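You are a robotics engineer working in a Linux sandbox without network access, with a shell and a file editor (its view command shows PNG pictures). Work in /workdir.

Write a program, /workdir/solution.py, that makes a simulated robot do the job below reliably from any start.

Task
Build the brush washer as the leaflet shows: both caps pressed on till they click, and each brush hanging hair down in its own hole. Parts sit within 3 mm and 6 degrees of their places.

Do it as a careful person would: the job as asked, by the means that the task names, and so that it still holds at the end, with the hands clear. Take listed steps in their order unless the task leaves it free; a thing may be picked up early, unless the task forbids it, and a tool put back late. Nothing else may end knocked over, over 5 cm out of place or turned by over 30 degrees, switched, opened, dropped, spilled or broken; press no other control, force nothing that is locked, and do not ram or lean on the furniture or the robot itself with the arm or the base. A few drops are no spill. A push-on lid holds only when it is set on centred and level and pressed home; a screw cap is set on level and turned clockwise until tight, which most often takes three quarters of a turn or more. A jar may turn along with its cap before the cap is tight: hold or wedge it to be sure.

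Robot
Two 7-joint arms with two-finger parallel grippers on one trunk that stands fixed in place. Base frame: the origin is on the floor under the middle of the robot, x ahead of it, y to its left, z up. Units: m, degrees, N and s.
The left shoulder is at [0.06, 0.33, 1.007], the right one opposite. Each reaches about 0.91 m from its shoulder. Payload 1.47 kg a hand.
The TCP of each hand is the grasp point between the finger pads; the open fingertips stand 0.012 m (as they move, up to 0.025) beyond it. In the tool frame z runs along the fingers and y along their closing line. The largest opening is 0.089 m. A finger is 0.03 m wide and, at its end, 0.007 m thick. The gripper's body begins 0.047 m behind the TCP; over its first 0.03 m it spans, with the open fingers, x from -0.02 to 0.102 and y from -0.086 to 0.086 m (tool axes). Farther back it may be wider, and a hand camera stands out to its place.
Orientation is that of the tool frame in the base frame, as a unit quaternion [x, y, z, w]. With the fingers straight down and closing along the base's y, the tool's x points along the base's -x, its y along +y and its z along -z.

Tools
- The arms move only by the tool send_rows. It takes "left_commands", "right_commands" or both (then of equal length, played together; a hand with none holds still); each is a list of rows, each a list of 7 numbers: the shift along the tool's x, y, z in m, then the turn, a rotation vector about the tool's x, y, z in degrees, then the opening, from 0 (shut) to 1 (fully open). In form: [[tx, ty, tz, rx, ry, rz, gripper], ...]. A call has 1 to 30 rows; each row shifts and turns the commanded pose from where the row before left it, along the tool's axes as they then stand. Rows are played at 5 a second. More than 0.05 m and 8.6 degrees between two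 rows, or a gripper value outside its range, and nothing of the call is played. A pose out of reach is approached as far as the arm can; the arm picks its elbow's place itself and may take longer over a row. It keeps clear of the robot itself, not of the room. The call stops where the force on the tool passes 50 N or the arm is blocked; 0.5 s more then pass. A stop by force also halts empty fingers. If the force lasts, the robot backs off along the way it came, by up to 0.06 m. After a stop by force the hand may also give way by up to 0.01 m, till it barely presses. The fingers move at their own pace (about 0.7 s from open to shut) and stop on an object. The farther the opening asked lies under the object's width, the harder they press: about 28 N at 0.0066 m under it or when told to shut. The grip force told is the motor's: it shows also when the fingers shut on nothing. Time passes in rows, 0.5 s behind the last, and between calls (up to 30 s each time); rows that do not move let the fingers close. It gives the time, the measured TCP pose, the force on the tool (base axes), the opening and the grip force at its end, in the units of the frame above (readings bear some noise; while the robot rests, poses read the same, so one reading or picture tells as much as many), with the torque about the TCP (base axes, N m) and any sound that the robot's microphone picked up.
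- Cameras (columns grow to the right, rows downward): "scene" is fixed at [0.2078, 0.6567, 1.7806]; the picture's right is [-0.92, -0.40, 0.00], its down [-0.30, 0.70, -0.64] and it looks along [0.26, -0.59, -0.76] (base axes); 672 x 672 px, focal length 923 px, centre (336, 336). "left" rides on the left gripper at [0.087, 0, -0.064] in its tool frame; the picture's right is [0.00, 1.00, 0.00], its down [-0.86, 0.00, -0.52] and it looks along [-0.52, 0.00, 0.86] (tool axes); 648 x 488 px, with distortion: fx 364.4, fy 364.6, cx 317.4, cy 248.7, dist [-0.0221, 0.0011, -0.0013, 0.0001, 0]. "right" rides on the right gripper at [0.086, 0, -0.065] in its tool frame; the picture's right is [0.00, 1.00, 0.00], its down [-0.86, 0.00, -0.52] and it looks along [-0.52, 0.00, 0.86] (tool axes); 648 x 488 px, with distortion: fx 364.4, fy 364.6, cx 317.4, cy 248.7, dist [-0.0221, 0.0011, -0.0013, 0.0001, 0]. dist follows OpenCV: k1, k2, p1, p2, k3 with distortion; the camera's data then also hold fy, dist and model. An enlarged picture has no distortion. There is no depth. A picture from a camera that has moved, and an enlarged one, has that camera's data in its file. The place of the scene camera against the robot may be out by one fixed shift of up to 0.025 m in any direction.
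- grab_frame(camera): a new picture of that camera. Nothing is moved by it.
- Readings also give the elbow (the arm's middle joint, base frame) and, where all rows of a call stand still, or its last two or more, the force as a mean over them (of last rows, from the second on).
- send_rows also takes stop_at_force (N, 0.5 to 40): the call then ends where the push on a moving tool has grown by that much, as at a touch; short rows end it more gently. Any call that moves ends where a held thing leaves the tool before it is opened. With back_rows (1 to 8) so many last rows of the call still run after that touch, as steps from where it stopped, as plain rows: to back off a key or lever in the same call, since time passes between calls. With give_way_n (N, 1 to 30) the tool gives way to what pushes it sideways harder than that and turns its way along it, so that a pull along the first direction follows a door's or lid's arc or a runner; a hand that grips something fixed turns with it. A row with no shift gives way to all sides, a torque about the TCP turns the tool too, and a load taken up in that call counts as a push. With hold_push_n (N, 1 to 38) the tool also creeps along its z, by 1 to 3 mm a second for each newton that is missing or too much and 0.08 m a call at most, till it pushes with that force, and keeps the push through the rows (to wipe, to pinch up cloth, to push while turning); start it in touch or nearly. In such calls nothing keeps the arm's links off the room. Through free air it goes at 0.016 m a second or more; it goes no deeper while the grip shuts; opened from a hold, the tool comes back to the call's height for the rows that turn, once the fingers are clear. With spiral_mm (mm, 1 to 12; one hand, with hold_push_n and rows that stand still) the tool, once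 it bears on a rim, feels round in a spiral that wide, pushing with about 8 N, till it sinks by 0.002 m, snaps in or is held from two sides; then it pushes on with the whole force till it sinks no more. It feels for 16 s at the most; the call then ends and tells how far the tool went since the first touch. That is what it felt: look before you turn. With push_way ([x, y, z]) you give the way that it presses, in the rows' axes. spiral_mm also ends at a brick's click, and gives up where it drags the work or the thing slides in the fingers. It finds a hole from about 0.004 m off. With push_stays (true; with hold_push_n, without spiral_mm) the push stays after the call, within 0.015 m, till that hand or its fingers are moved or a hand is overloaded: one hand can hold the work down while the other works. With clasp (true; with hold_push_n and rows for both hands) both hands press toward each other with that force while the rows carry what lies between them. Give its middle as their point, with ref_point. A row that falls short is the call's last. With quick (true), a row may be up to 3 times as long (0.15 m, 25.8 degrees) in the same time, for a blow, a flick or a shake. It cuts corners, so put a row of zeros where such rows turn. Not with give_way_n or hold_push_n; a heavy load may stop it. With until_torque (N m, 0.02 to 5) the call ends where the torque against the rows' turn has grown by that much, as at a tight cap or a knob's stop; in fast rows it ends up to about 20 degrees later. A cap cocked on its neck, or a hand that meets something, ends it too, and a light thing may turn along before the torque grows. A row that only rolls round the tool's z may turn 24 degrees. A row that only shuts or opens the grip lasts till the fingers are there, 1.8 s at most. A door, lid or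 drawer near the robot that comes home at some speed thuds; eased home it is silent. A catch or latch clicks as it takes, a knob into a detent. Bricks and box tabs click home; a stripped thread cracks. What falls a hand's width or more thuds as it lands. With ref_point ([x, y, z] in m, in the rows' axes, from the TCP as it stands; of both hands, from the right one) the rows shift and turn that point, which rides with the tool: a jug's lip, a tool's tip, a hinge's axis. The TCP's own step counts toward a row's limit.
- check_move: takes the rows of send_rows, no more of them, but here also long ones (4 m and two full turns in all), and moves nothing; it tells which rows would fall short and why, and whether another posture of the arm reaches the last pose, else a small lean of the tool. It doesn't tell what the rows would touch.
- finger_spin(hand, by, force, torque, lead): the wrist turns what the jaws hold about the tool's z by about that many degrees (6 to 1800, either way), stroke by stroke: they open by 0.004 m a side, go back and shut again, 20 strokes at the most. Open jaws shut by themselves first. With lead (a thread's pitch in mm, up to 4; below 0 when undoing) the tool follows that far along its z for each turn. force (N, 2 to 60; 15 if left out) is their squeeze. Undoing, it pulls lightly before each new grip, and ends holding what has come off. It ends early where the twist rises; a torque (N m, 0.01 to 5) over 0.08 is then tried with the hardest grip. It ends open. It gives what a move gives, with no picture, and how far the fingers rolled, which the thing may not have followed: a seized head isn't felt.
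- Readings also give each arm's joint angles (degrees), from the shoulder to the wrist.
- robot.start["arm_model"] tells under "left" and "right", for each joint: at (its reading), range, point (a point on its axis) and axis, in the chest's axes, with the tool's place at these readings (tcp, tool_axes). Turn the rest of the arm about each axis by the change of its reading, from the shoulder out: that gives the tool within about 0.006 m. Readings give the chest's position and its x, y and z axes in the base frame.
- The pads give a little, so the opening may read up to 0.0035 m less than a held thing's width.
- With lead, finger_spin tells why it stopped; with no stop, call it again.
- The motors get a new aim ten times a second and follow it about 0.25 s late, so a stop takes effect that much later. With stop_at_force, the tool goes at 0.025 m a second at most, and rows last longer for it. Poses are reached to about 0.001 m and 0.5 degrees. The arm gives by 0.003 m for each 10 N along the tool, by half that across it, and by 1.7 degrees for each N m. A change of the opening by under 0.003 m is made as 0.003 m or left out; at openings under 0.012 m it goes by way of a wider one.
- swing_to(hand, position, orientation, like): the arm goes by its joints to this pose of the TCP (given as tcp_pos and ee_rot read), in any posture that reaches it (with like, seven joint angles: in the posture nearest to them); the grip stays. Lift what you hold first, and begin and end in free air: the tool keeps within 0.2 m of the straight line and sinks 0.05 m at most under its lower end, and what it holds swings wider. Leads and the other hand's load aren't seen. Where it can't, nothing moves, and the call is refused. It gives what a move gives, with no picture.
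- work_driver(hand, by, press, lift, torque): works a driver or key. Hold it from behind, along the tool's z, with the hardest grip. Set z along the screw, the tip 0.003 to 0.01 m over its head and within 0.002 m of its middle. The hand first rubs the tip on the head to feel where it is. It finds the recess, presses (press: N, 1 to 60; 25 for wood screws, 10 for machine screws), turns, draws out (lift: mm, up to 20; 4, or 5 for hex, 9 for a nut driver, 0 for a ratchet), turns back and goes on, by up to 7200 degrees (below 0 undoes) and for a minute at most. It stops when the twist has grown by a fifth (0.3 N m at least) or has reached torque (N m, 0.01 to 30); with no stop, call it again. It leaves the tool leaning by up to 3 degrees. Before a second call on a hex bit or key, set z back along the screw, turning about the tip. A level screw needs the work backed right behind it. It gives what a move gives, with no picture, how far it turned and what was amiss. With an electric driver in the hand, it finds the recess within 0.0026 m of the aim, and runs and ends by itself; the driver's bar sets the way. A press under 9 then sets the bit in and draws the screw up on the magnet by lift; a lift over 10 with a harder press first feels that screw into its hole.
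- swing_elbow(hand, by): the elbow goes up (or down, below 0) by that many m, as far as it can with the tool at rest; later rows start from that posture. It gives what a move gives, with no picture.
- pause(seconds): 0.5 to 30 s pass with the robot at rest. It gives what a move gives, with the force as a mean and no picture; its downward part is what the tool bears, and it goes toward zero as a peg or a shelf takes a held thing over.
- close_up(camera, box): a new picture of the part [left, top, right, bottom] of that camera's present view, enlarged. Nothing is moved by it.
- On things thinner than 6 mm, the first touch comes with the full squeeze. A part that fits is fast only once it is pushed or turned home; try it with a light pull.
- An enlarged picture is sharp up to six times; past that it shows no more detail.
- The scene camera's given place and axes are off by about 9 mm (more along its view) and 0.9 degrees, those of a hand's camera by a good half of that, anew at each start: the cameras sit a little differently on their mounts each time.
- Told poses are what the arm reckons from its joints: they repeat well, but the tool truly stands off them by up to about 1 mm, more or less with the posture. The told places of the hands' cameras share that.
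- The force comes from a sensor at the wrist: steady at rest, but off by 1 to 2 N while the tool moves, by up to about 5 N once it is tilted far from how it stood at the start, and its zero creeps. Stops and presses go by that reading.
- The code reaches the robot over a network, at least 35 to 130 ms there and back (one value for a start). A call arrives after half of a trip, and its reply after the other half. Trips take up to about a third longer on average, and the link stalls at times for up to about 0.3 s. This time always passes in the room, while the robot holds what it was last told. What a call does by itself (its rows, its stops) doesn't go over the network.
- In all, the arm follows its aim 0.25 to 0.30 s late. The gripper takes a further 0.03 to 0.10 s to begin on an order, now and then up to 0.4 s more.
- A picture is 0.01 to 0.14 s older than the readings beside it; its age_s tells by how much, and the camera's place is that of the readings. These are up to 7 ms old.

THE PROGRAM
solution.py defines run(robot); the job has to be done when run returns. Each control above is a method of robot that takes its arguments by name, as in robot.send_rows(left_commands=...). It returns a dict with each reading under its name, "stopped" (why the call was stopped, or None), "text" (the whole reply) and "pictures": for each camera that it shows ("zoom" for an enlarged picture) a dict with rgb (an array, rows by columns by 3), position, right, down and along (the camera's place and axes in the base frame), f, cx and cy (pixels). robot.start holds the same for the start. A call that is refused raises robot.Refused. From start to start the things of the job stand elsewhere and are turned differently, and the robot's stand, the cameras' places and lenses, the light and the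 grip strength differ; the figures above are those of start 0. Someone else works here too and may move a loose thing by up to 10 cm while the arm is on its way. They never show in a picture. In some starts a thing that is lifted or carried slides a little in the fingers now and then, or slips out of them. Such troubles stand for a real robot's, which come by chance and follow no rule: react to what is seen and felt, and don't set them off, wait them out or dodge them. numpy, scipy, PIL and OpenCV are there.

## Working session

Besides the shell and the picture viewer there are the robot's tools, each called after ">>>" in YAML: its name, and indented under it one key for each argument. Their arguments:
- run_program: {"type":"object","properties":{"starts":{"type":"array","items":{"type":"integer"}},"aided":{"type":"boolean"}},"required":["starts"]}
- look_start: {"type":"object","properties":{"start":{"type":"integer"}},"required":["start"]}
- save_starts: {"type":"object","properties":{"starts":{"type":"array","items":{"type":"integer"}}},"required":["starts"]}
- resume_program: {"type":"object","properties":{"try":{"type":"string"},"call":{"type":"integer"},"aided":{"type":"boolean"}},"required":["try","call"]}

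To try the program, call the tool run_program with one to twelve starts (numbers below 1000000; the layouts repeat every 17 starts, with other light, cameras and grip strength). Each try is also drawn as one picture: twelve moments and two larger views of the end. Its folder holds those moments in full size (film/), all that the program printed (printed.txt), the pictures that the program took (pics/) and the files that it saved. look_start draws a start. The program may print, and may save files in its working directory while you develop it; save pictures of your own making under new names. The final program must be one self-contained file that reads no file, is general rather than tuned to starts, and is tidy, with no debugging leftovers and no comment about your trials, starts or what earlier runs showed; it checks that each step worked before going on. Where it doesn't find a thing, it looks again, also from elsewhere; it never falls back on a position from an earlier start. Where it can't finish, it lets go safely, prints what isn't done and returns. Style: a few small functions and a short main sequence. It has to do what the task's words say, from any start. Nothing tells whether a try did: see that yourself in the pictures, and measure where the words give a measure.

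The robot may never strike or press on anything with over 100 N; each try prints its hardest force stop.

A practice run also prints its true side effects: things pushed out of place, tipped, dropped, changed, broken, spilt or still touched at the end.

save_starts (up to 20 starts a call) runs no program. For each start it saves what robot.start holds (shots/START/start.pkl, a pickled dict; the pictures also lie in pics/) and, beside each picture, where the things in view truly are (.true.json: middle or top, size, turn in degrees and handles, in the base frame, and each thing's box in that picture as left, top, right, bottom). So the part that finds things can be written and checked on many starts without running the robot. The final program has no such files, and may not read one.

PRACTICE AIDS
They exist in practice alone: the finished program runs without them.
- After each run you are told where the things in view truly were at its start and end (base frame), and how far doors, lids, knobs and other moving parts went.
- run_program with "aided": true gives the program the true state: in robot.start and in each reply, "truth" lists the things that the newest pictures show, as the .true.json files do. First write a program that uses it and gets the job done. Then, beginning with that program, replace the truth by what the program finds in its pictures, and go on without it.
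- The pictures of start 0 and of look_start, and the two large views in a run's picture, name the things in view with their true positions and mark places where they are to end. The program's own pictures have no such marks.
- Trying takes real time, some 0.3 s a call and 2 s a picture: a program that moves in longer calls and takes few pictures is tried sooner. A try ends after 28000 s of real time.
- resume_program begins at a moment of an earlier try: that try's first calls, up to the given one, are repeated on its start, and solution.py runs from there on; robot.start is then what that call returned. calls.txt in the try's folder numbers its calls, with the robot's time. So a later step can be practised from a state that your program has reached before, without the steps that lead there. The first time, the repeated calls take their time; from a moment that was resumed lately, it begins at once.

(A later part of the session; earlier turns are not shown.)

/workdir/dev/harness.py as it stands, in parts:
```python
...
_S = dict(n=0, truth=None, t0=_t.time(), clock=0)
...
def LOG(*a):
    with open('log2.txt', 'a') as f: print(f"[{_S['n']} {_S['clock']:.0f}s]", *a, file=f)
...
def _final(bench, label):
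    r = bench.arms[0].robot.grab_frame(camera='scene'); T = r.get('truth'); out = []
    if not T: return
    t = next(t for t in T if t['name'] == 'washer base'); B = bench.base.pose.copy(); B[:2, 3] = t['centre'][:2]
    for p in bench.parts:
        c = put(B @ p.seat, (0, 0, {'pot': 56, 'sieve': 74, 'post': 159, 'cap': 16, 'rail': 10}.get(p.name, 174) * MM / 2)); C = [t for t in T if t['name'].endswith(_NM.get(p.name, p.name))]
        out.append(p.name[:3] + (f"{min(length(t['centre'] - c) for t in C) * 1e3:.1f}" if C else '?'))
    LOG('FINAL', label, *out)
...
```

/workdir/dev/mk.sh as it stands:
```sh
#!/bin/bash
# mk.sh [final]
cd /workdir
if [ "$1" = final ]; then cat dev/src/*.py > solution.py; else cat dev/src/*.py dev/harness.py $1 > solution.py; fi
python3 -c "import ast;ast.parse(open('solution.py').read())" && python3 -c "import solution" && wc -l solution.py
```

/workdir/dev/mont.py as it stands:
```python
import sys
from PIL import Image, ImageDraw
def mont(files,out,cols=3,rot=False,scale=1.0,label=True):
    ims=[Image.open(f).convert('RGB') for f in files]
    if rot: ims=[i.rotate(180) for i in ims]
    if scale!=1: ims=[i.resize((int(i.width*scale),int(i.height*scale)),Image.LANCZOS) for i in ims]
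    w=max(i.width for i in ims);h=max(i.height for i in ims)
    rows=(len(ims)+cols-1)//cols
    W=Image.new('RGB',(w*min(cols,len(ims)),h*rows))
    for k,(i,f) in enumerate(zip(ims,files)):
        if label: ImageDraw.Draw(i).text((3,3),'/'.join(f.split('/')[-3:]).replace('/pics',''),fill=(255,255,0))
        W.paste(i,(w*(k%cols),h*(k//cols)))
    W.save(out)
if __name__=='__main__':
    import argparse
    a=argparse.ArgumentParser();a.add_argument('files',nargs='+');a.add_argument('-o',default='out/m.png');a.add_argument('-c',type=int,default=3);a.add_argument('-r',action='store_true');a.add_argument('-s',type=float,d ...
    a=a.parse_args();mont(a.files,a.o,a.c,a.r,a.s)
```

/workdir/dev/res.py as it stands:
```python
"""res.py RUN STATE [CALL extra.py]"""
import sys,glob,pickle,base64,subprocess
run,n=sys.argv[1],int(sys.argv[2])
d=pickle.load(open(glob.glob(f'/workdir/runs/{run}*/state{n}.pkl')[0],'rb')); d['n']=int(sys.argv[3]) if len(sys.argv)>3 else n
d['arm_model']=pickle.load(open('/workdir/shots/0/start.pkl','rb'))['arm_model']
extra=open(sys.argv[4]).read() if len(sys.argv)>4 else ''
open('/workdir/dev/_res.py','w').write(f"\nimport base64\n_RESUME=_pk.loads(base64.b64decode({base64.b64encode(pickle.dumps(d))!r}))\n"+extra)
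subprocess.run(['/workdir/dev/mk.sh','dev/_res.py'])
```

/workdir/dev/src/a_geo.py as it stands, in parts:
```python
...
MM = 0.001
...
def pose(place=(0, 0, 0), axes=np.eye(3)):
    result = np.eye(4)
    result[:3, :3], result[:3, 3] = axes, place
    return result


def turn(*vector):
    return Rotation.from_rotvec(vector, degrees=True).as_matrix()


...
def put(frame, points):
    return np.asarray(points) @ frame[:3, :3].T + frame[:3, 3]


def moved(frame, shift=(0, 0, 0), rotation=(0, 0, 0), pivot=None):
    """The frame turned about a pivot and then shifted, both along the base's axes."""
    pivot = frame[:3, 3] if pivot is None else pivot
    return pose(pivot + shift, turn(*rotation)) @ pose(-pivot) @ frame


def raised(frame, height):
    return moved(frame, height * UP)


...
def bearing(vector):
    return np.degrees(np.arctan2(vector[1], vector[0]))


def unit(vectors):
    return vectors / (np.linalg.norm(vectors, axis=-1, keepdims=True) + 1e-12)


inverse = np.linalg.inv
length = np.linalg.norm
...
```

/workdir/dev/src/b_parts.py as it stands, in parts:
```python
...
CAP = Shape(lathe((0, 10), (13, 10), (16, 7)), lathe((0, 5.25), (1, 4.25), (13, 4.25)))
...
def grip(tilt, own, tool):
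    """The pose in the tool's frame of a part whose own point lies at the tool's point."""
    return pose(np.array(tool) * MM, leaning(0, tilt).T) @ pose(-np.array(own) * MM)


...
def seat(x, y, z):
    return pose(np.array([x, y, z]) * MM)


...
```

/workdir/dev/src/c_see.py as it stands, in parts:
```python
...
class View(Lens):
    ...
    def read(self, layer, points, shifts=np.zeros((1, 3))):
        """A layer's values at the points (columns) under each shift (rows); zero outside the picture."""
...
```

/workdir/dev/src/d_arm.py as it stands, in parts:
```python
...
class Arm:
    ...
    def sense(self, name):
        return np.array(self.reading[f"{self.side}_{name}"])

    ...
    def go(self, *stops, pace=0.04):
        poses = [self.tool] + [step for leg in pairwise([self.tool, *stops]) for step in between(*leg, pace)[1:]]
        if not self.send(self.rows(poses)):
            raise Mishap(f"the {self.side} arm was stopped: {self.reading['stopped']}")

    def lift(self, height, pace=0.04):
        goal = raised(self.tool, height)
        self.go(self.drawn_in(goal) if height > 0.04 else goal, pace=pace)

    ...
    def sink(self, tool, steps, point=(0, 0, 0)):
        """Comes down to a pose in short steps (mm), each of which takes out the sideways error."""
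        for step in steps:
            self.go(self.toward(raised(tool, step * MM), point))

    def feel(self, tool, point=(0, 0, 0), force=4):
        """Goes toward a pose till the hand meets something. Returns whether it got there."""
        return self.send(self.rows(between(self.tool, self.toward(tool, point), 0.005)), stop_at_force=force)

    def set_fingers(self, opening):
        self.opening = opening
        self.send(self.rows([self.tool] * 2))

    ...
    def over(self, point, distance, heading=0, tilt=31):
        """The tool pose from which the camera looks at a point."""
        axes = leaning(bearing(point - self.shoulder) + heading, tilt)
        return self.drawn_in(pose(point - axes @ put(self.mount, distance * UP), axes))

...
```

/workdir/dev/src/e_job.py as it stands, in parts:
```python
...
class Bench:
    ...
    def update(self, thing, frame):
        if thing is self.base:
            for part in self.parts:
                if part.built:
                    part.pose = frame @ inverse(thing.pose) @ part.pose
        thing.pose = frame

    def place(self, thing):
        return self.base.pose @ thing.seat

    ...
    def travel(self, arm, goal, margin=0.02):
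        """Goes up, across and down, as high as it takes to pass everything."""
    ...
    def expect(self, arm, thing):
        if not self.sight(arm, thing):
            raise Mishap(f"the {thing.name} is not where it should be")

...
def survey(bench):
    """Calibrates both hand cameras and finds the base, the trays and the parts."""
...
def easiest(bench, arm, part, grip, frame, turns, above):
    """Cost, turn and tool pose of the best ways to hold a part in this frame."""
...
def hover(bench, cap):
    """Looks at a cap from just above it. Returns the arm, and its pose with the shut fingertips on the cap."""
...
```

```bash
cd /workdir; cat > dev/e9.py <<'EOF'
def _tr(bench, label):
    T = bench.arms[0].robot.grab_frame(camera='scene')['truth'] + bench.arms[0].robot.grab_frame(camera='right')['truth']; B = inverse(_S['B']); out = {}
    for t in T:
        if t['name'] in ('washer post', 'post cap', 'brush rail') and t['centre'][2] > 0.84:
            p = put(B, t['centre']) * 1e3; out[t['name'][-4:] + '-0+'[int(round(p[0] / 95)) + 1]] = f"{p[0] - 95 * round(p[0] / 95):+.1f},{p[1] - 36:+.1f},{p[2]:.0f}t{t['tilt']}"
    LOG('XX', label, *[k + ' ' + v for k, v in sorted(out.items())])
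def _run0(robot):
    bench = Bench(robot); survey(bench)
    _S['B'] = pose((0.623, -0.052, 0.76), turn(0, 0, -91.1))
    rail = bench.parts[4]
    arm = bench.arms[1]
    bench.travel(arm, arm.over(bench.base.pose[:3, 3], 0.4)); bench.expect(arm, bench.base)
    LOG('XX base', bench.base.pose[:3, 3] * 1e3, bearing(bench.base.pose[:, 0]))
    ways = [(cost, arm, tool) for g in rail.grips for cost, _, tool in easiest(bench, arm, rail, g, bench.place(rail), rail.symmetry, 0.06)]
    _, arm, tool = min(ways, key=itemgetter(0))
    arm.set_fingers(0.044)
    bench.travel(arm, raised(tool, 0.04)); _tr(bench, 'start')
    for target in ((0, 0), (0, 2), (0, 0), (2, 0), (0, -2), (0, 0)):
        goal = moved(tool, bench.base.pose[:3, :3] @ np.r_[target, 0] * MM)
        arm.sink(tool, (14, 6, 1))
        arm.set_fingers(0)
        for _ in range(2):
            arm.go(moved(arm.tool, (goal - arm.tool)[:3, 3] * (1, 1, 0)))
        arm.reading = robot.pause(seconds=1)
        LOG('XX', target, arm.sense('force'), (arm.tool - goal)[:3, 3] * 1e3, arm.sense('grip_width') * 1e3); _tr(bench, 'moved')
        arm.set_fingers(0.044)
        arm.lift(0.03); _tr(bench, 'lifted')
EOF
python3 dev/res.py 025_start119 250 250 dev/e9.py
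```

```text
1218 solution.py
```

>>> resume_program:
  try: "025_start119"
  call: 250
  aided: true

```text
start 119: the program ran to its end; ended at 382 s after 88 calls; force stops 0; side effects: none; picture: runs/030_start119/film.png
truly, at the start (base frame, m): washer base middle [0.623, -0.052, 0.774], turned -91.0 degrees; rinsing pot middle [0.569, 0.291, 0.792], turned -95.0 degrees; pot sieve middle [0.561, 0.202, 0.801], turned -95.0 degrees; washer post middle [0.659, 0.288, 0.845], turned -95.0 degrees; washer post middle [0.654, 0.229, 0.845], turned -95.0 degrees; brush rail middle [0.667, -0.322, 0.769], turned -93.0 degrees; orange brush middle [0.577, -0.319, 0.778], turned -3.0 degrees; teal brush middle [0.621, -0.321, 0.778], turned -3.0 degrees; pink brush middle [0.533, -0.316, 0.778], turned -3.0 degrees; post cap middle [0.645, 0.139, 0.772], turned -95.0 degrees; post cap middle [0.591, 0.144, 0.772], turned -95.0 degrees; hanging part tray middle [0.601, -0.318, 0.768], turned -93.0 degrees
truly, at the end (base frame, m): washer base middle [0.623, -0.052, 0.774], turned -91.0 degrees; rinsing pot middle [0.593, -0.051, 0.8], turned -106.0 degrees; pot sieve middle [0.592, -0.052, 0.813], turned -91.0 degrees; washer post middle [0.656, -0.147, 0.853], turned -110.0 degrees; washer post middle [0.66, 0.043, 0.853], turned -96.0 degrees; brush rail middle [0.657, -0.052, 0.918], turned -91.0 degrees; orange brush middle [0.577, -0.319, 0.778], turned -3.0 degrees; teal brush middle [0.621, -0.321, 0.778], turned -3.0 degrees; pink brush middle [0.533, -0.316, 0.778], turned -3.0 degrees; post cap middle [0.645, 0.139, 0.772], turned -95.0 degrees; post cap middle [0.591, 0.144, 0.772], turned -95.0 degrees; washer leaflet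 middle [0.818, -0.012, 0.893], turned -89.0 degrees; brush drawer middle [0.646, 0.04, 0.648], slid to 0.0 (shut 0.0, open 0.3); washer part tray middle [0.598, 0.224, 0.77], turned -95.0 degrees; hanging part tray middle [0.601, -0.318, 0.768], turned -93.0 degrees; kneaded eraser middle [1.014, -0.142, 0.766]
truly, parts that move: brush drawer slides from 0 (shut) to 300 (open) mm: 0 at the start, 0 to 0 on the way, 0 at the end; mixing flap turns from 0 (shut) to 180 (open) degrees: 180 at the start, 180 to 180 on the way, 180 at the end
```

```bash
cd /workdir; d=$(ls -d runs/* | tail -1); grep -E "XX|FINAL|MISHAP|Error" $d/log2.txt | cut -c1-210
```

```text
[256 319s] XX base [625.  -51.1 760. ] -92.11403634608308
[260 324s] XX start post+ -0.6,-2.2,93t1 post- +0.3,-0.8,93t1 rail0 +0.3,-2.0,158t1
[267 332s] XX (0, 0) [-0.3  0.   0.2] [ 0.2 -0.1  0.8] 30.0
[269 332s] XX moved post+ -0.7,-0.2,93t0 post- +0.3,+1.2,94t1 rail0 +0.3,+2.0,158t0
[273 334s] XX lifted post+ -0.7,-1.2,93t1 post- +0.3,-0.8,93t1 rail0 -0.7,-2.0,158t1
[280 342s] XX (0, 2) [-0.3  0.2 -0.2] [-0.3  0.8  0.6] 30.0
[282 342s] XX moved post+ -0.7,-0.2,94t1 post- -0.8,+2.2,94t2 rail0 -0.7,+3.0,158t0
[286 344s] XX lifted post+ -0.7,-1.2,93t1 post- +0.3,-0.8,93t1 rail0 -0.7,-2.0,158t1
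[293 351s] XX (0, 0) [0.  0.3 0.2] [-0.1  0.5  1.1] 30.0
[295 351s] XX moved post+ -0.7,-0.2,93t1 post- -0.7,+1.2,94t1 rail0 -1.7,+1.0,158t0
[299 353s] XX lifted post+ -0.7,-1.2,93t1 post- +0.3,-0.8,93t1 rail0 -0.7,-2.0,158t1
[306 360s] XX (2, 0) [ 0.2  0.4 -0.1] [-0.7 -0.1  0.4] 30.0
[308 360s] XX moved post+ +0.3,-1.2,94t1 post- +1.3,+1.2,94t1 rail0 +1.3,+1.0,158t0
[312 362s] XX lifted post+ -0.7,-1.2,93t1 post- -0.7,-0.8,93t2 rail0 -0.7,-2.0,158t1
[319 370s] XX (0, -2) [0.  0.  0.5] [ 0.  -0.2  2. ] 30.0
[321 370s] XX moved post+ -0.7,-1.2,93t1 post- +0.3,+0.2,93t0 rail0 -0.7,-1.0,158t0
[325 372s] XX lifted post+ -0.7,-1.2,93t1 post- +0.3,-0.8,93t1 rail0 -0.7,-2.0,158t1
[332 380s] XX (0, 0) [-0.2  0.2  0. ] [-0.3 -0.9  1.2] 30.0
[334 380s] XX moved post+ -0.7,-1.2,93t0 post- +0.3,+1.2,94t1 rail0 +0.3,+1.0,158t1
[338 382s] XX lifted post+ -0.7,-1.2,93t1 post- -0.7,-0.8,93t1 rail0 -0.7,-2.0,158t1
```

```bash
cd /workdir; grep -E "CAL|see base" runs/025_start119/log2.txt | cut -c1-150 | head -50; grep -E "see base" runs/030_start119/log2.txt | cut -c1-150
```

```text
[8 18s]   see base 0.70 at [625.9 -51.8 757.7] moved [-1.  -0.6 -2.3] [ 0.1 -0.3 -0. ] err [ 2.9  0.2 -2.3] tilt 0
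[11 23s]   see base 0.78 at [625.4 -49.8 758.4] moved [-1.5  1.4 -1.6] [ 0.5 -0.4  0. ] err [ 2.3  2.1 -1.6] tilt 0
[14 28s]   see base 0.76 at [625.4 -54.1 758. ] moved [-1.5 -2.9 -2. ] [-0.4 -0.2  0. ] err [ 2.3 -2.  -2. ] tilt 0
[17 33s]   see base 0.76 at [625.1 -51.9 758. ] moved [-1.8 -0.7 -2. ] [ 0.1 -0.2 -0.1] err [ 2.1  0.1 -2. ] tilt 0
[17 33s] CAL [ 0.3  0.9 -2.2] [-0.28, 0.26, -0.04] err [-0.1  0.1  0. ] tilt 0 res 1.0
[50 69s]   see base 0.69 at [619.5 -48.5 766.4] moved [-0.2  0.1  6.4] [0.1 0.4 0.1] err [-3.4  3.5  6.4] tilt 0
[53 73s]   see base 0.70 at [618.5 -53.6 765.7] moved [-1.2 -5.   5.7] [0.1 0.1 0.1] err [-4.5 -1.6  5.7] tilt 0
[56 79s]   see base 0.73 at [621.2 -45.7 765.9] moved [1.5 2.9 5.9] [0.3 0.  0.2] err [-1.8  6.2  5.9] tilt 0
[59 84s]   see base 0.70 at [619.9 -48.6 766.5] moved [ 0.2 -0.1  6.5] [0.  0.4 0.1] err [-3.   3.4  6.5] tilt 0
[59 84s] CAL [ 3.4 -2.3  6.4] [0.21, 0.23, 0.04] err [1.5 0.8 0. ] tilt 0 res 1.2
[111 136s]   see base 0.68 at [622.8 -51.6 760. ] moved [-1.7 -0.3  0. ] [ 0.  -0.   0.9] err [-0.2  0.4  0. ] tilt 0
[124 149s]   see base 0.35 at [622.9 -52.5 760. ] moved [ 0.1 -1.   0. ] [-0.   0.  -0.5] err [-0.1 -0.5  0. ] tilt 0
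[140 171s]   see base 0.74 at [622.6 -51.7 760. ] moved [-0.3  0.8  0. ] [-0.  -0.   0.5] err [-0.4  0.3  0. ] tilt 0
[154 187s]   see base 0.33 at [623.1 -53.1 760. ] moved [ 0.5 -1.4  0. ] [-0.   0.  -0.7] err [ 0.1 -1.1  0. ] tilt 0
[170 213s]   see base 0.61 at [622.3 -52.3 760. ] moved [-0.8  0.8 -0. ] [0.  0.  0.7] err [-0.7 -0.3  0. ] tilt 0
[183 226s]   see base 0.67 at [622.2 -52.3 760. ] moved [-0.1  0.  -0. ] [ 0. -0.  0.] err [-0.8 -0.3  0. ] tilt 0
[200 251s]   see base 0.53 at [623.1 -52.3 760. ] moved [ 0.9 -0.  -0. ] [ 0.   0.  -0.1] err [ 0.1 -0.3  0. ] tilt 0
[213 264s]   see base 0.57 at [623.2 -52.5 760. ] moved [ 0.1 -0.3 -0. ] [ 0.  -0.   0.1] err [ 0.2 -0.5  0. ] tilt 0
[229 289s]   see base 0.62 at [624.  -50.9 760. ] moved [0.8 1.6 0. ] [ 0. -0. -1.] err [1.  1.1 0. ] tilt 0
[232 292s]   see base 0.42 at [624.9 -51.5 760. ] moved [ 1.  -0.6 -0. ] [-0.   0.   0.2] err [1.9 0.5 0. ] tilt 0
[249 309s]   see base 0.48 at [624.1 -51.  760. ] moved [-0.8  0.6 -0. ] [ 0.  -0.  -0.2] err [1.1 1.  0. ] tilt 0
[265 335s]   see base 0.53 at [625.6 -50.1 760. ] moved [ 1.6  0.9 -0. ] [ 0.  -0.   0.2] err [2.6 1.9 0. ] tilt 0
[279 350s]   see base 0.53 at [625.6 -49.9 760. ] moved [-0.1  0.2 -0. ] [ 0.  -0.  -0.1] err [2.6 2.1 0. ] tilt 0
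[284 363s]   see base 0.52 at [625.7 -50.  760. ] moved [ 0.2 -0.2  0. ] [-0.  -0.  -0.1] err [2.7 2.  0. ] tilt 0
[310 397s]   see base 0.52 at [624.1 -52.5 760. ] moved [-1.7 -2.5  0. ] [ 0.  -0.   1.4] err [ 1.1 -0.5  0. ] tilt 0
[324 411s]   see base 0.61 at [623.3 -52.3 760. ] moved [-0.8  0.2 -0. ] [-0.  -0.  -0.4] err [ 0.3 -0.3  0. ] tilt 0
[328 421s]   see base 0.59 at [622.7 -49.6 760. ] moved [-0.6  2.7  0. ] [ 0.  -0.  -0.9] err [-0.3  2.4  0. ] tilt 0
[355 459s]   see base 0.80 at [621.4 -50.3 760. ] moved [-1.3 -0.7  0. ] [-0.  -0.  -0.1] err [-1.6  1.7  0. ] tilt 0
[369 477s]   see base 0.00 at [621.4 -49.1 760. ] moved [-0.   1.2  0. ] [-0.   0.   1.5] err [-1.6  2.9  0. ] tilt 0
[385 504s]   see base 0.48 at [624.5 -48.1 760. ] moved [3.2 2.2 0. ] [ 0.  -0.   0.1] err [1.5 3.9 0. ] tilt 0
[399 523s]   see base 0.00 at [623.4 -49.3 760. ] moved [-1.2 -1.2  0. ] [-0.  0.  0.] err [0.4 2.7 0. ] tilt 0
[415 548s]   see base 0.41 at [622.9 -47.4 760. ] moved [-1.7  0.7 -0. ] [ 0.   0.  -0.1] err [-0.1  4.6  0. ] tilt 0
[429 567s]   see base 0.00 at [612.1 -58.2 760. ] moved [-10.8 -10.8   0. ] [ 0. -0.  0.] err [-10.9  -6.2   0. ] tilt 0
[434 577s]   see base 0.51 at [625.2 -50.1 760. ] moved [ 2.3 -2.7  0. ] [-0.  -0.   0.1] err [2.2 1.9 0. ] tilt 0
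[445 595s]   see base 0.58 at [622.9 -52.5 760. ] moved [-2.3 -2.4  0. ] [ 0.  -0.   0.8] err [-0.1 -0.5  0. ] tilt 0
[456 614s]   see base 0.51 at [625.5 -50.2 760. ] moved [2.6 2.3 0. ] [-0.  -0.  -0.8] err [2.5 1.8 0. ] tilt 0
[467 632s]   see base 0.65 at [623.1 -52.5 760. ] moved [-2.4 -2.3 -0. ] [-0.  0.  1.] err [ 0.1 -0.5  0. ] tilt 0
[478 651s]   see base 0.52 at [625.6 -50.1 760. ] moved [2.5 2.4 0. ] [-0. -0. -1.] err [2.6 1.9 0. ] tilt 0
[489 671s]   see base 0.72 at [623.2 -52.3 760. ] moved [-2.4 -2.1  0. ] [ 0.  -0.   0.9] err [ 0.2 -0.3  0. ] tilt 0
[500 689s]   see base 0.52 at [625.6 -50.  760. ] moved [2.4 2.3 0. ] [-0.  -0.  -0.9] err [2.6 2.  0. ] tilt 0
[511 707s]   see base 0.69 at [623.  -52.2 760. ] moved [-2.6 -2.3  0. ] [ 0.  -0.   0.9] err [-0.  -0.2  0. ] tilt 0
[523 726s]   see base 0.36 at [624.6 -52.2 760. ] moved [1.6 0.  0. ] [ 0.  -0.  -0.9] err [ 1.6 -0.2  0. ] tilt 0
[526 729s]   see base 0.33 at [624.5 -52.3 760. ] moved [-0.1 -0.1  0. ] [ 0.  -0.   0.1] err [ 1.5 -0.3  0. ] tilt 0
[529 732s]   see base 0.47 at [625.8 -51.3 760. ] moved [1.3 1.  0. ] [-0.  -0.  -0.2] err [2.8 0.7 0. ] tilt 0
[532 737s]   see base 0.37 at [625.1 -51.9 760. ] moved [-0.6 -0.6  0. ] [-0.  -0.   1.3] err [2.1 0.1 0. ] tilt 0
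[535 741s]   see base 0.51 at [624.  -50.5 760. ] moved [-1.1  1.4 -0. ] [ 0.  -0.  -1.4] err [1.  1.5 0. ] tilt 0
[538 745s]   see base 0.46 at [625.2 -50.9 760. ] moved [ 1.2 -0.5  0. ] [-0.  -0.   0.2] err [2.2 1.1 0. ] tilt 0
[541 748s]   see base 0.55 at [623.  -50.3 760. ] moved [-2.2  0.7  0. ] [ 0.  -0.  -0.1] err [0.  1.7 0. ] tilt 0
[544 752s]   see base 0.57 at [623.8 -50.9 760. ] moved [ 0.8 -0.6  0. ] [ 0.  -0.   0.1] err [0.8 1.1 0. ] tilt 0
[547 755s]   see base 0.58 at [624.4 -51.  760. ] moved [ 0.6 -0.1 -0. ] [0. 0. 0.] err [1.4 1.  0. ] tilt 0
[256 319s]   see base 0.60 at [625.  -51.1 760. ] moved [ 0.9 -0.1 -0. ] [0. 0. 0.] err [2.  0.9 0. ] tilt 0
```

```bash
cd /workdir; cat > dev/e9.py <<'EOF'
def _tr(bench, label):
    T = bench.arms[0].robot.grab_frame(camera='left')['truth']; B = inverse(_S['B']); out = {}
    for t in T:
        if t['name'] in ('washer post', 'post cap', 'brush rail') and t['centre'][2] > 0.85:
            p = put(B, t['centre']) * 1e3; out[t['name'][-4:] + '-0+'[int(round(p[0] / 95)) + 1]] = f"{p[0] - 95 * round(p[0] / 95):+.1f},{p[1] - 36:+.1f},{p[2]:.0f}t{t['tilt']} yaw{t['yaw']}"
    LOG('XX', label, *[k + ' ' + v for k, v in sorted(out.items())])
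def _run0(robot):
    bench = Bench(robot); survey(bench)
    _S['B'] = pose((0.623, -0.052, 0.76), turn(0, 0, -91.1))
    post = bench.parts[2]
    arm = bench.arms[0]
    def off(): return (put(inverse(bench.base.pose) @ post.pose, (0, 0, 0.15)) - post.seat[:3, 3])[:2] * 1e3
    g = post.grips[0]; place = bench.place(post)
    _, _, tool = min(easiest(bench, arm, post, g, place, post.symmetry, 0.06), key=itemgetter(0))
    arm.set_fingers(post.opening)
    bench.travel(arm, raised(tool, 0.05)); bench.expect(arm, post); LOG('XX start', off()); _tr(bench, 'start')
    for target, spin, up in (((0, 0), 0, 0), ((2, 2), 0, 0), ((-2, 2), 0, 0), ((2, -2), 0, 0), ((0, 0), 30, 1), ((0, 0), 30, 1), ((0, 0), 30, 1), ((0, 0), 30, 1), ((0, 0), 0, 8), ((0, 0), 0, 25)):
        start = moved(tool, 0, (0, 0, -spin / 2), place[:3, 3])
        goal = moved(tool, bench.base.pose[:3, :3] @ np.r_[target, 0] * MM, (0, 0, spin / 2), place[:3, 3])
        arm.go(raised(start, 0.03)); arm.sink(start, (6, 0))
        arm.set_fingers(0)
        if up: arm.go(raised(start, up * MM), raised(goal, up * MM))
        arm.sink(goal, (3, 0, 0) if up > 2 else (0, 0))
        LOG('XX', target, spin, up, arm.sense('force'), (arm.tool - goal)[:3, 3] * 1e3); _tr(bench, 'moved')
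        arm.set_fingers(post.opening)
        arm.go(raised(tool, 0.05)); bench.expect(arm, post); _tr(bench, f'         got {off()}')
EOF
python3 dev/res.py 025_start119 185 185 dev/e9.py
```

```text
1217 solution.py
```

>>> resume_program:
  try: "025_start119"
  call: 185
  aided: true

```text
start 119: the program ran to its end; ended at 354 s after 136 calls; force stops 0; side effects: none; picture: runs/031_start119/film.png
truly, at the start (base frame, m): washer base middle [0.623, -0.052, 0.774], turned -91.0 degrees; rinsing pot middle [0.569, 0.291, 0.792], turned -95.0 degrees; pot sieve middle [0.561, 0.202, 0.801], turned -95.0 degrees; washer post middle [0.659, 0.288, 0.845], turned -95.0 degrees; washer post middle [0.654, 0.229, 0.845], turned -95.0 degrees; brush rail middle [0.667, -0.322, 0.769], turned -93.0 degrees; orange brush middle [0.577, -0.319, 0.778], turned -3.0 degrees; teal brush middle [0.621, -0.321, 0.778], turned -3.0 degrees; pink brush middle [0.533, -0.316, 0.778], turned -3.0 degrees; post cap middle [0.645, 0.139, 0.772], turned -95.0 degrees; post cap middle [0.591, 0.144, 0.772], turned -95.0 degrees; hanging part tray middle [0.601, -0.318, 0.768], turned -93.0 degrees
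truly, at the end (base frame, m): washer base middle [0.623, -0.052, 0.774], turned -91.0 degrees; rinsing pot middle [0.593, -0.051, 0.8], turned -106.0 degrees; pot sieve middle [0.592, -0.052, 0.813], turned -91.0 degrees; washer post middle [0.656, -0.148, 0.853], turned 5.0 degrees; washer post middle [0.654, 0.229, 0.845], turned -95.0 degrees; brush rail middle [0.667, -0.322, 0.769], turned -93.0 degrees; orange brush middle [0.577, -0.319, 0.778], turned -3.0 degrees; teal brush middle [0.621, -0.321, 0.778], turned -3.0 degrees; pink brush middle [0.533, -0.316, 0.778], turned -3.0 degrees; post cap middle [0.645, 0.139, 0.772], turned -95.0 degrees; post cap middle [0.591, 0.144, 0.772], turned -95.0 degrees; washer leaflet middle [0.818, -0.012, 0.893], turned -89.0 degrees; hanging part tray middle [0.601, -0.318, 0.768], turned -93.0 degrees; flower painting middle [0.893, -0.32, 0.761], its own corners [[0.814, -0.238, 0.762], [0.825, -0.407, 0.763], [0.97, -0.4, 0.762], [0.964, -0.235, 0.762]], 100% lying open; blank sheet middle [0.58, -0.56, 0.76], its own corners [[0.499, -0.483, 0.761], [0.511, -0.648, 0.761], [0.66, -0.637, 0.761], [0.649, -0.473, 0.761]], 100% lying open; kneaded eraser middle [1.014, -0.142, 0.766]
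truly, parts that move: brush drawer slides from 0 (shut) to 300 (open) mm: 0 at the start, 0 to 0 on the way, 0 at the end
```

```bash
cd /workdir; d=$(ls -d runs/* | tail -1); grep -E "XX|FINAL|MISHAP|Error" $d/log2.txt | cut -c1-210
```

```text
[192 242s] XX start [-1.6 -2.1]
[193 242s] XX start post+ -0.7,-1.2,93t1 yaw-110.0
[199 248s] XX (0, 0) 0 0 [-0.4  0.6 -0.2] [ 0.1 -0.2  0.9]
[200 248s] XX moved post+ -0.7,-1.2,95t1 yaw-110.0
[205 251s] XX          got [0.2 1.4] post+ +0.3,-0.2,93t1 yaw-110.0
[211 258s] XX (2, 2) 0 0 [-1.9  1.2  1.8] [ 0.3 -0.2  0.4]
[212 258s] XX moved post+ +2.3,+1.9,94t3 yaw-110.0
[217 261s] XX          got [-1.8 -2. ] post+ -0.7,-1.2,93t1 yaw-109.0
[223 267s] XX (-2, 2) 0 0 [-3.2 -1.4 -1.3] [-0.3 -0.1  0.7]
[224 267s] XX moved post+ -1.7,-0.2,96t1 yaw-109.0
[229 270s] XX          got [ 2.6 -0.3] post+ +1.3,-0.1,93t1 yaw-110.0
[235 277s] XX (2, -2) 0 0 [0.6 3.1 3.7] [1.  0.9 1. ]
[236 277s] XX moved post+ +1.3,-0.1,94t1 yaw-109.0
[241 281s] XX          got [1.4 1.1] post+ +0.3,-0.2,93t1 yaw-109.0
[248 289s] XX (0, 0) 30 1 [ 0.   0.  -0.1] [-0.1 -0.2 -0.1]
[249 289s] XX moved post+ +0.3,-0.2,93t1 yaw-79.0
[254 292s] XX          got [0.4 1.6] post+ +0.3,-0.2,93t1 yaw-80.0
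[261 302s] XX (0, 0) 30 1 [-0.7 -1.3 -1. ] [ 0.1  0.6 -0.5]
[262 302s] XX moved post+ -0.7,-0.2,94t0 yaw-50.0
[267 306s] XX          got [ 0.9 -1.9] post+ +0.3,-1.2,93t1 yaw-50.0
[274 316s] XX (0, 0) 30 1 [-0.1 -0.3 -0.4] [-0.4 -0.1  0.1]
[275 316s] XX moved post+ +0.3,-1.2,96t0 yaw-20.0
[280 319s] XX          got [-1.6  1. ] post+ -0.7,-0.2,93t1 yaw-21.0
[287 327s] XX (0, 0) 30 1 [-0.5 -0.4  0. ] [ 0.3 -0.4  0.1]
[288 327s] XX moved post+ +0.3,-0.2,94t0 yaw9.0
[293 331s] XX          got [ 1.4 -1. ] post+ +0.3,-1.2,93t1 yaw8.0
[301 338s] XX (0, 0) 0 8 [-0.2  0.2 -0.6] [-0.4  0.6  0.6]
[302 338s] XX moved post+ -0.7,-1.2,95t0 yaw7.0
[307 342s] XX          got [-1.6  2. ] post+ -0.7,-0.2,93t1 yaw6.0
[315 350s] XX (0, 0) 0 25 [-1.1 -0.9  0.2] [0.3 0.1 0.1]
[316 350s] XX moved post+ -0.7,-0.2,93t0 yaw5.0
[321 353s] XX          got [ 1.4 -2.1] post+ +0.3,-1.2,93t1 yaw5.0
```

```bash
cd /workdir; cat > dev/e9.py <<'EOF'
def _tr(bench, label):
    T = bench.arms[0].robot.grab_frame(camera='scene')['truth'] + bench.arms[0].robot.grab_frame(camera='left')['truth']; B = inverse(_S['B']); out = {}
    for t in T:
        if t['name'] in ('washer post', 'post cap', 'brush rail') and t['centre'][2] > 0.84:
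            p = put(B, t['centre']) * 1e3; out[t['name'][-4:] + '-0+'[int(round(p[0] / 95)) + 1]] = f"{p[0] - 95 * round(p[0] / 95):+.1f},{p[1] - 36:+.1f},{p[2]:.0f}t{t['tilt']}"
    LOG('XX', label, *[k + ' ' + v for k, v in sorted(out.items())])
def _run0(robot):
    bench = Bench(robot); survey(bench)
    _S['B'] = pose((0.623, -0.052, 0.76), turn(0, 0, -91.1))
    bench.update(bench.base, _S['B'].copy())
    rail = bench.parts[4]
    arm = bench.arms[0]
    def way(part, grips):
        return min([(cost, tool) for g in grips for cost, _, tool in easiest(bench, arm, part, g, bench.place(part), part.symmetry, 0.03)], key=itemgetter(0))[1]
    # (a) press the rail in the grip
    tool = way(rail, rail.grips)
    arm.set_fingers(0.044)
    bench.travel(arm, raised(tool, 0.04)); _tr(bench, 'start')
    for target, down in (((0, 0), 8), ((0, -5), 0), ((0, -5), 0), ((0, 0), -4), ((0, 5), 0)):
        goal = moved(tool, bench.base.pose[:3, :3] @ np.r_[target, 0] * MM)
        arm.sink(tool, (14, 6, 0))
        arm.set_fingers(0)
        if down < 0: arm.lift(-down * MM)
        for _ in range(2):
            arm.go(moved(arm.tool, (goal - arm.tool)[:3, 3] * (1, 1, 0)))
        if down: arm.lift(-abs(down) * MM)
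        arm.reading = robot.pause(seconds=1)
        LOG('XX', target, down, arm.sense('force'), (arm.tool - goal)[:3, 3] * 1e3, arm.sense('grip_width') * 1e3); _tr(bench, 'moved')
        if down > 0: arm.lift(down * MM); _tr(bench, 'eased')
        arm.set_fingers(0.044)
        arm.lift(0.03); _tr(bench, 'lifted')
    # (b) grip each post by its pin
    for post in bench.parts[2:4]:
        tool = way(post, [grip(33, (0, 0, 154), (-12, 0, 22))])
        bench.travel(arm, raised(tool, 0.03))
        for _ in range(2):
            arm.set_fingers(0.03)
            arm.sink(tool, (14, 6, 0))
            arm.set_fingers(0)
            arm.reading = robot.pause(seconds=1)
            LOG('XX pin', arm.sense('force'), (arm.tool - tool)[:3, 3] * 1e3, arm.sense('grip_width') * 1e3); _tr(bench, 'held')
            arm.set_fingers(0.03)
            arm.lift(0.03); _tr(bench, 'lifted')
EOF
python3 dev/res.py 025_start119 250 250 dev/e9.py
```

```text
1234 solution.py
```

>>> resume_program:
  try: "025_start119"
  call: 250
  aided: true

```text
start 119: the program ran to its end; ended at 419 s after 128 calls; force stops 0; side effects: none; picture: runs/032_start119/film.png
truly, at the start (base frame, m): washer base middle [0.623, -0.052, 0.774], turned -91.0 degrees; rinsing pot middle [0.569, 0.291, 0.792], turned -95.0 degrees; pot sieve middle [0.561, 0.202, 0.801], turned -95.0 degrees; washer post middle [0.659, 0.288, 0.845], turned -95.0 degrees; washer post middle [0.654, 0.229, 0.845], turned -95.0 degrees; brush rail middle [0.667, -0.322, 0.769], turned -93.0 degrees; orange brush middle [0.577, -0.319, 0.778], turned -3.0 degrees; teal brush middle [0.621, -0.321, 0.778], turned -3.0 degrees; pink brush middle [0.533, -0.316, 0.778], turned -3.0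 degrees; post cap middle [0.645, 0.139, 0.772], turned -95.0 degrees; post cap middle [0.591, 0.144, 0.772], turned -95.0 degrees; hanging part tray middle [0.601, -0.318, 0.768], turned -93.0 degrees
truly, at the end (base frame, m): washer base middle [0.623, -0.052, 0.774], turned -91.0 degrees; rinsing pot middle [0.593, -0.051, 0.8], turned -106.0 degrees; pot sieve middle [0.592, -0.052, 0.813], turned -91.0 degrees; washer post middle [0.656, -0.147, 0.853], turned -112.0 degrees; washer post middle [0.661, 0.043, 0.853], turned -94.0 degrees; brush rail middle [0.659, -0.052, 0.918], turned -92.0 degrees; orange brush middle [0.577, -0.319, 0.778], turned -3.0 degrees; teal brush middle [0.621, -0.321, 0.778], turned -3.0 degrees; pink brush middle [0.533, -0.316, 0.778], turned -3.0 degrees; post cap middle [0.645, 0.139, 0.772], turned -95.0 degrees; post cap middle [0.591, 0.144, 0.772], turned -95.0 degrees; washer leaflet middle [0.818, -0.012, 0.893], turned -89.0 degrees; washer part tray middle [0.598, 0.224, 0.77], turned -95.0 degrees; blank sheet middle [0.58, -0.56, 0.76], its own corners [[0.499, -0.483, 0.761], [0.511, -0.648, 0.761], [0.66, -0.637, 0.761], [0.649, -0.473, 0.761]], 100% lying open; hanging part tray middle [0.601, -0.318, 0.768], turned -93.0 degrees; round brush middle [1.05, -0.006, 0.764], turned -2.0 degrees
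truly, parts that move: brush drawer slides from 0 (shut) to 300 (open) mm: 0 at the start, 0 to 0 on the way, 0 at the end
```

```bash
cd /workdir; d=$(ls -d runs/* | tail -1); grep -E "XX|FINAL|MISHAP|Error" $d/log2.txt | cut -c1-210
```

```text
[257 321s] XX start post+ -0.6,-2.2,93t1 post- +0.3,-0.8,93t1 rail0 +0.3,-2.0,158t1
[265 330s] XX (0, 0) 8 [-1.6  0.   9.7] [ 0.9 -0.4  0.1] 30.0
[267 330s] XX moved post+ +0.3,-1.2,93t0 post- +0.3,+1.2,93t1 rail0 +0.3,+1.0,158t1
[270 331s] XX eased post+ -0.7,-1.2,93t1 post- +0.3,+0.2,93t1 rail0 +0.3,+0.0,158t1
[274 333s] XX lifted post+ -0.7,-1.2,93t1 post- +0.3,-0.8,93t1 rail0 -0.7,-1.0,158t1
[281 340s] XX (0, -5) 0 [-0.5 -0.2  0.4] [-0.  -0.2 -0.4] 30.0
[283 340s] XX moved post+ -0.6,-3.2,94t2 post- +0.3,-1.8,94t2 rail0 -0.6,-5.0,158t0
[287 344s] XX lifted post+ +0.3,-0.2,93t1 post- +0.3,+0.2,93t1 rail0 +1.3,-1.0,158t0
[294 352s] XX (0, -5) 0 [-0.6  0.   0.2] [ 0.1 -0.9  0.4] 30.0
[296 352s] XX moved post+ +1.4,-2.1,94t2 post- +1.3,-1.8,94t2 rail0 +2.4,-4.9,158t0
[300 354s] XX lifted post+ +0.3,-0.2,93t1 post- +0.3,-0.8,93t1 rail0 +1.3,-1.0,158t1
[309 364s] XX (0, 0) -4 [-0.9 -0.3  1.3] [ 0.8 -0.1  0.2] 30.0
[311 364s] XX moved post+ +0.3,-0.2,93t1 post- +0.3,+0.2,93t1 rail0 +1.3,+1.0,158t1
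[315 366s] XX lifted post+ +0.3,-0.2,93t1 post- +0.3,+0.2,93t1 rail0 +1.3,+1.0,158t0
[322 374s] XX (0, 5) 0 [-0.8 -0.2  0.1] [ 0.3 -0.9 -0.3] 30.0
[324 374s] XX moved post+ +0.3,+2.8,94t3 post- +1.2,+2.2,94t2 rail0 +1.2,+6.0,158t1
[328 376s] XX lifted post+ -0.7,-1.2,93t0 post- +0.3,+0.2,93t0 rail0 -0.7,-0.0,158t0
[335 386s] XX pin [-0.6 -0.2  0. ] [-0.   0.9  0.2] 8.0
[337 386s] XX held post+ -0.7,-0.2,93t1 post- -0.7,+0.2,94t1 rail0 -1.7,+1.0,158t0
[341 388s] XX lifted post+ -0.7,-1.2,93t0 post- -0.7,+0.2,94t0 rail0 -0.7,-0.0,158t0
[347 394s] XX pin [-0.5  0.   0. ] [ 0.1 -0.7  0.1] 8.0
[349 394s] XX held post+ -0.7,-1.2,93t0 post- -0.7,+0.2,94t0 rail0 -0.7,-0.0,158t0
[353 398s] XX lifted post+ -0.7,-1.2,93t0 post- -0.7,+0.2,94t0 rail0 -0.7,-0.0,158t0
[360 408s] XX pin [-0.4 -0.2  0.2] [-0.1  1.   0.8] 7.6
[362 408s] XX held post+ -0.7,-1.2,93t1 post- -0.7,+0.2,94t0 rail0 -1.7,-0.0,158t0
[366 410s] XX lifted post+ -0.7,-1.2,93t0 post- -0.7,+0.2,94t0 rail0 -0.7,-0.0,158t0
[372 417s] XX pin [-0.5 -0.3  0.1] [-0.6  0.3 -0.3] 8.0
[374 417s] XX held post+ -0.7,-1.2,93t0 post- -0.7,+0.2,94t0 rail0 -0.7,-0.0,158t0
[378 419s] XX lifted post+ -0.7,-1.2,93t0 post- -0.7,+0.2,93t0 rail0 -0.7,-0.0,158t0
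```

```bash
cd /workdir
cat > dev/e9.py <<'EOF'
def _run0(robot):
    bench = Bench(robot); survey(bench)
    caps = [p for p in bench.parts if p.shape is CAP]
    cap = caps[1]
    arm, tool = hover(bench, cap); rel = tool[:3, 3] - cap.pose[:3, 3]; LOG('XX', arm.side)
    def off(): return (cap.pose - bench.place(cap))[:3, 3] * (1, 1, 0)
    arm.set_fingers(0)
    rng = np.random.default_rng(1)
    for trial in range(18):
        d = off(); R, r = [(4, .7), (4.6, .3), (3.4, 1)][trial % 3]
        way = unit(d) if length(d) > 1.3 * MM else turn(0, 0, rng.uniform(0, 360))[:, 0]
        tool = pose(cap.pose[:3, 3] + rel, tool[:3, :3])
        arm.go(raised(tool, 0.02)); arm.sink(tool, [10]); arm.feel(raised(tool, -0.004))
        p0 = arm.tool[:3, 3]; f0 = arm.sense('force')[2]; arm.lift(-0.002); nominal = p0 - d; log = []
        for target in (-R * MM * way, r * MM * way):
            for _ in range(2): arm.go(moved(arm.tool, (nominal + target - arm.tool[:3, 3]) * (1, 1, 0)), pace=0.002)
            log.append((arm.tool[:3, 3] - nominal)[:2] * 1e3); log.append(round(arm.sense('force')[2]))
        arm.lift(0.008, pace=0.002); log.append((arm.tool[:3, 3] - nominal)[:2] * 1e3)
        arm.go(raised(tool, 0.06)); bench.expect(arm, cap)
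        LOG('XX', R, r, 'from', d[:2] * 1e3, 'way', way[:2], round(f0), *log, 'got', off()[:2] * 1e3, f'{length(off()) * 1e3:.1f}')
    _final(bench, '')
EOF
python3 dev/res.py 025_start119 430 430 dev/e9.py
```

```text
1212 solution.py
```

>>> resume_program:
  try: "025_start119"
  call: 430
  aided: true

```text
start 119: the program ran to its end; ended at 594 s after 19 calls; force stops 0; side effects: none; picture: runs/033_start119/film.png
truly, at the start (base frame, m): washer base middle [0.623, -0.052, 0.774], turned -91.0 degrees; rinsing pot middle [0.569, 0.291, 0.792], turned -95.0 degrees; pot sieve middle [0.561, 0.202, 0.801], turned -95.0 degrees; washer post middle [0.659, 0.288, 0.845], turned -95.0 degrees; washer post middle [0.654, 0.229, 0.845], turned -95.0 degrees; brush rail middle [0.667, -0.322, 0.769], turned -93.0 degrees; orange brush middle [0.577, -0.319, 0.778], turned -3.0 degrees; teal brush middle [0.621, -0.321, 0.778], turned -3.0 degrees; pink brush middle [0.533, -0.316, 0.778], turned -3.0 degrees; post cap middle [0.645, 0.139, 0.772], turned -95.0 degrees; post cap middle [0.591, 0.144, 0.772], turned -95.0 degrees; hanging part tray middle [0.601, -0.318, 0.768], turned -93.0 degrees
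truly, at the end (base frame, m): washer base middle [0.623, -0.052, 0.774], turned -91.0 degrees; rinsing pot middle [0.593, -0.051, 0.8], turned -106.0 degrees; pot sieve middle [0.592, -0.052, 0.813], turned -91.0 degrees; washer post middle [0.656, -0.147, 0.853], turned -110.0 degrees; washer post middle [0.66, 0.043, 0.853], turned -96.0 degrees; brush rail middle [0.656, -0.051, 0.918], turned -91.0 degrees; orange brush middle [0.657, -0.004, 0.9], turned 13.0 degrees; teal brush middle [0.658, -0.05, 0.9], turned -8.0 degrees; pink brush middle [0.655, -0.098, 0.9], turned -8.0 degrees; post cap middle [0.658, 0.043, 0.931], turned -91.0 degrees; post cap middle [0.654, -0.146, 0.931], turned -105.0 degrees; washer leaflet middle [0.818, -0.012, 0.893], turned -89.0 degrees; washer part tray middle [0.598, 0.224, 0.77], turned -95.0 degrees; blank sheet middle [0.58, -0.56, 0.76], its own corners [[0.499, -0.483, 0.761], [0.511, -0.648, 0.761], [0.66, -0.637, 0.761], [0.649, -0.473, 0.761]], 100% lying open; hanging part tray middle [0.604, -0.318, 0.768], turned -93.0 degrees
truly, parts that move: brush drawer slides from 0 (shut) to 300 (open) mm: 0 at the start, 0 to 0 on the way, 0 at the end
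olution.py", line 735, in expect
    raise Mishap(f"the {thing.name} is not where it should be")
<run_path>.Mishap: the cap is not where it should be
```

```bash
cd /workdir; d=$(ls -d runs/* | tail -1); grep -E "XX|FINAL|MISHAP|Error" $d/log2.txt | cut -c1-210
```

```text
[436 579s] XX left
[449 594s] MISHAP the cap is not where it should be
```

```bash
cd /workdir; d=$(ls -d runs/* | tail -1); cut -c1-170 $d/log2.txt | head -24; python3 dev/mont.py $d/v*cap.jpg $d/v449_base.jpg -c 3 -s 0.7 -o out/a.png
```

```text
[434 578s]     send l 15 [ 653.2   48.1 1028. ] F [-0.9, 0.0, -0.2] w 88.9 0 q [-46, 53, 90, 108, -86, 43, 46]
[436 579s]   see base 0.77 at [623.1 -52.2 760. ] moved [ 0.2 -4.7 -0. ] [-0. -0.  1.] err [ 0.1 -0.2  0. ] tilt 0
[436 579s]   see cap 0.76 at [657.1  43.6 923. ] moved [-3.9  1.5 -0. ] [-0. -0.  3.] err [-0.9 -0.4  0. ] tilt 2
[436 579s] XX left
[437 581s]     send l 1 [ 653.1   49.2 1027.4] F [-0.5, -0.1, 0.0] w 0.0 23 q 
[438 582s]     send l 2 [650.3  46.7 986.5] F [-0.5, 0.4, -0.1] w 0.0 22 q 
[439 583s]     send l 1 [651.6  47.2 977.5] F [-0.6, 0.2, -0.3] w 0.0 23 q 
[440 584s]     send l 3 [651.1  46.3 967. ] F [-0.7, 0.2, 0.7] w 0.0 23 q  stopped in row 3 (left hand): the force on the tool changed by as much as was asked; the comman
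[441 585s]     send l 1 [651.5  47.  967.1] F [-0.9, 0.2, 3.2] w 0.0 22 q 
[442 587s]     send l 5 [657.5  44.  967.3] F [-1.0, 0.4, 3.2] w 0.0 22 q 
[443 588s]     send l 1 [659.3  43.2 967.1] F [-1.1, 0.3, 3.1] w 0.0 22 q 
[444 589s]     send l 3 [654.1  44.8 967.2] F [-0.9, 0.2, 2.9] w 0.0 22 q 
[445 590s]     send l 1 [654.1  44.8 967.2] F [-0.9, 0.2, 3.1] w 0.0 22 q 
[446 591s]     send l 5 [655.   45.7 972.6] F [-0.8, -0.1, 0.0] w 0.0 23 q 
[447 592s]     send l 2 [ 650.4   46.9 1027.8] F [-1.1, -0.2, 0.1] w 0.0 23 q 
[449 594s]   see base 0.59 at [622.7 -52.2 760. ] moved [-0.4 -0.  -0. ] [ 0. -0. -0.] err [-0.3 -0.2  0. ] tilt 0
[449 594s]   see cap 0.00 at [652.8  37.5 923. ] moved [-7.9 -4.5  0. ] [-0. -0.  3.] err [-5.2 -5.5  0. ] tilt 1
[449 594s] MISHAP the cap is not where it should be
[449 594s] Traceback (most recent call last):
  File "solution.py", line 1186, in run
    try: _run0(_Robot(robot))
         ~~~~~^^^^^^^^^^^^^^^
  File "solution.py", line 1210, in _run0
    arm.go(raised(tool, 0.06)); bench.expect(arm, cap)
```

View /workdir/out/a.png

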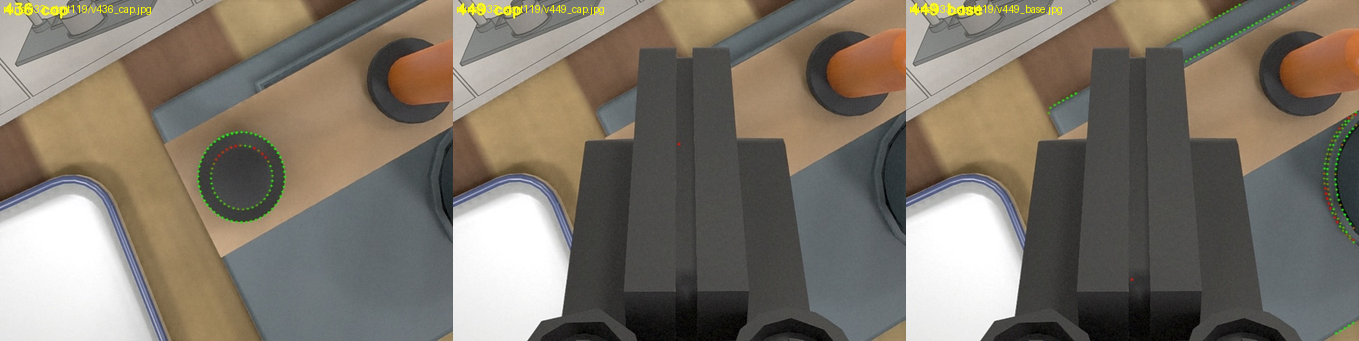

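```bash
cd /workdir; python3 - <<'EOF'
s=open('dev/e9.py').read()
s=s.replace("    arm.set_fingers(0)\n    rng","    rng").replace("        arm.go(raised(tool, 0.02)); arm.sink","        arm.opening = 0; arm.go(raised(tool, 0.02), pace=0.01); arm.sink").replace("arm.go(raised(tool, 0.06)); bench","arm.opening = 0.06; arm.go(raised(tool, 0.06), pace=0.02); bench")
open('dev/e9.py','w').write(s)
EOF
python3 dev/res.py 025_start119 430 430 dev/e9.py
```

```text
1211 solution.py
```

>>> resume_program:
  try: "025_start119"
  call: 430
  aided: true

```text
start 119: the program ran to its end; ended at 828 s after 223 calls; force stops 0; side effects: none; picture: runs/034_start119/film.png
truly, at the start (base frame, m): washer base middle [0.623, -0.052, 0.774], turned -91.0 degrees; rinsing pot middle [0.569, 0.291, 0.792], turned -95.0 degrees; pot sieve middle [0.561, 0.202, 0.801], turned -95.0 degrees; washer post middle [0.659, 0.288, 0.845], turned -95.0 degrees; washer post middle [0.654, 0.229, 0.845], turned -95.0 degrees; brush rail middle [0.667, -0.322, 0.769], turned -93.0 degrees; orange brush middle [0.577, -0.319, 0.778], turned -3.0 degrees; teal brush middle [0.621, -0.321, 0.778], turned -3.0 degrees; pink brush middle [0.533, -0.316, 0.778], turned -3.0 degrees; post cap middle [0.645, 0.139, 0.772], turned -95.0 degrees; post cap middle [0.591, 0.144, 0.772], turned -95.0 degrees; hanging part tray middle [0.601, -0.318, 0.768], turned -93.0 degrees
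truly, at the end (base frame, m): washer base middle [0.623, -0.052, 0.774], turned -91.0 degrees; rinsing pot middle [0.593, -0.051, 0.8], turned -106.0 degrees; pot sieve middle [0.592, -0.052, 0.813], turned -91.0 degrees; washer post middle [0.655, -0.148, 0.853], turned -109.0 degrees; washer post middle [0.66, 0.043, 0.853], turned -97.0 degrees; brush rail middle [0.656, -0.052, 0.918], turned -92.0 degrees; orange brush middle [0.658, -0.006, 0.9], turned 13.0 degrees; teal brush middle [0.658, -0.052, 0.9], turned -8.0 degrees; pink brush middle [0.654, -0.099, 0.9], turned -8.0 degrees; post cap middle [0.658, 0.043, 0.931], turned -92.0 degrees; post cap middle [0.654, -0.148, 0.931], turned -105.0 degrees; washer leaflet middle [0.818, -0.012, 0.893], turned -89.0 degrees; washer part tray middle [0.598, 0.224, 0.77], turned -95.0 degrees; blank sheet middle [0.58, -0.56, 0.76], its own corners [[0.499, -0.483, 0.761], [0.511, -0.648, 0.761], [0.66, -0.637, 0.761], [0.649, -0.473, 0.761]], 100% lying open; hanging part tray middle [0.604, -0.318, 0.768], turned -93.0 degrees
truly, parts that move: brush drawer slides from 0 (shut) to 300 (open) mm: 0 at the start, 0 to 0 on the way, 0 at the end
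```

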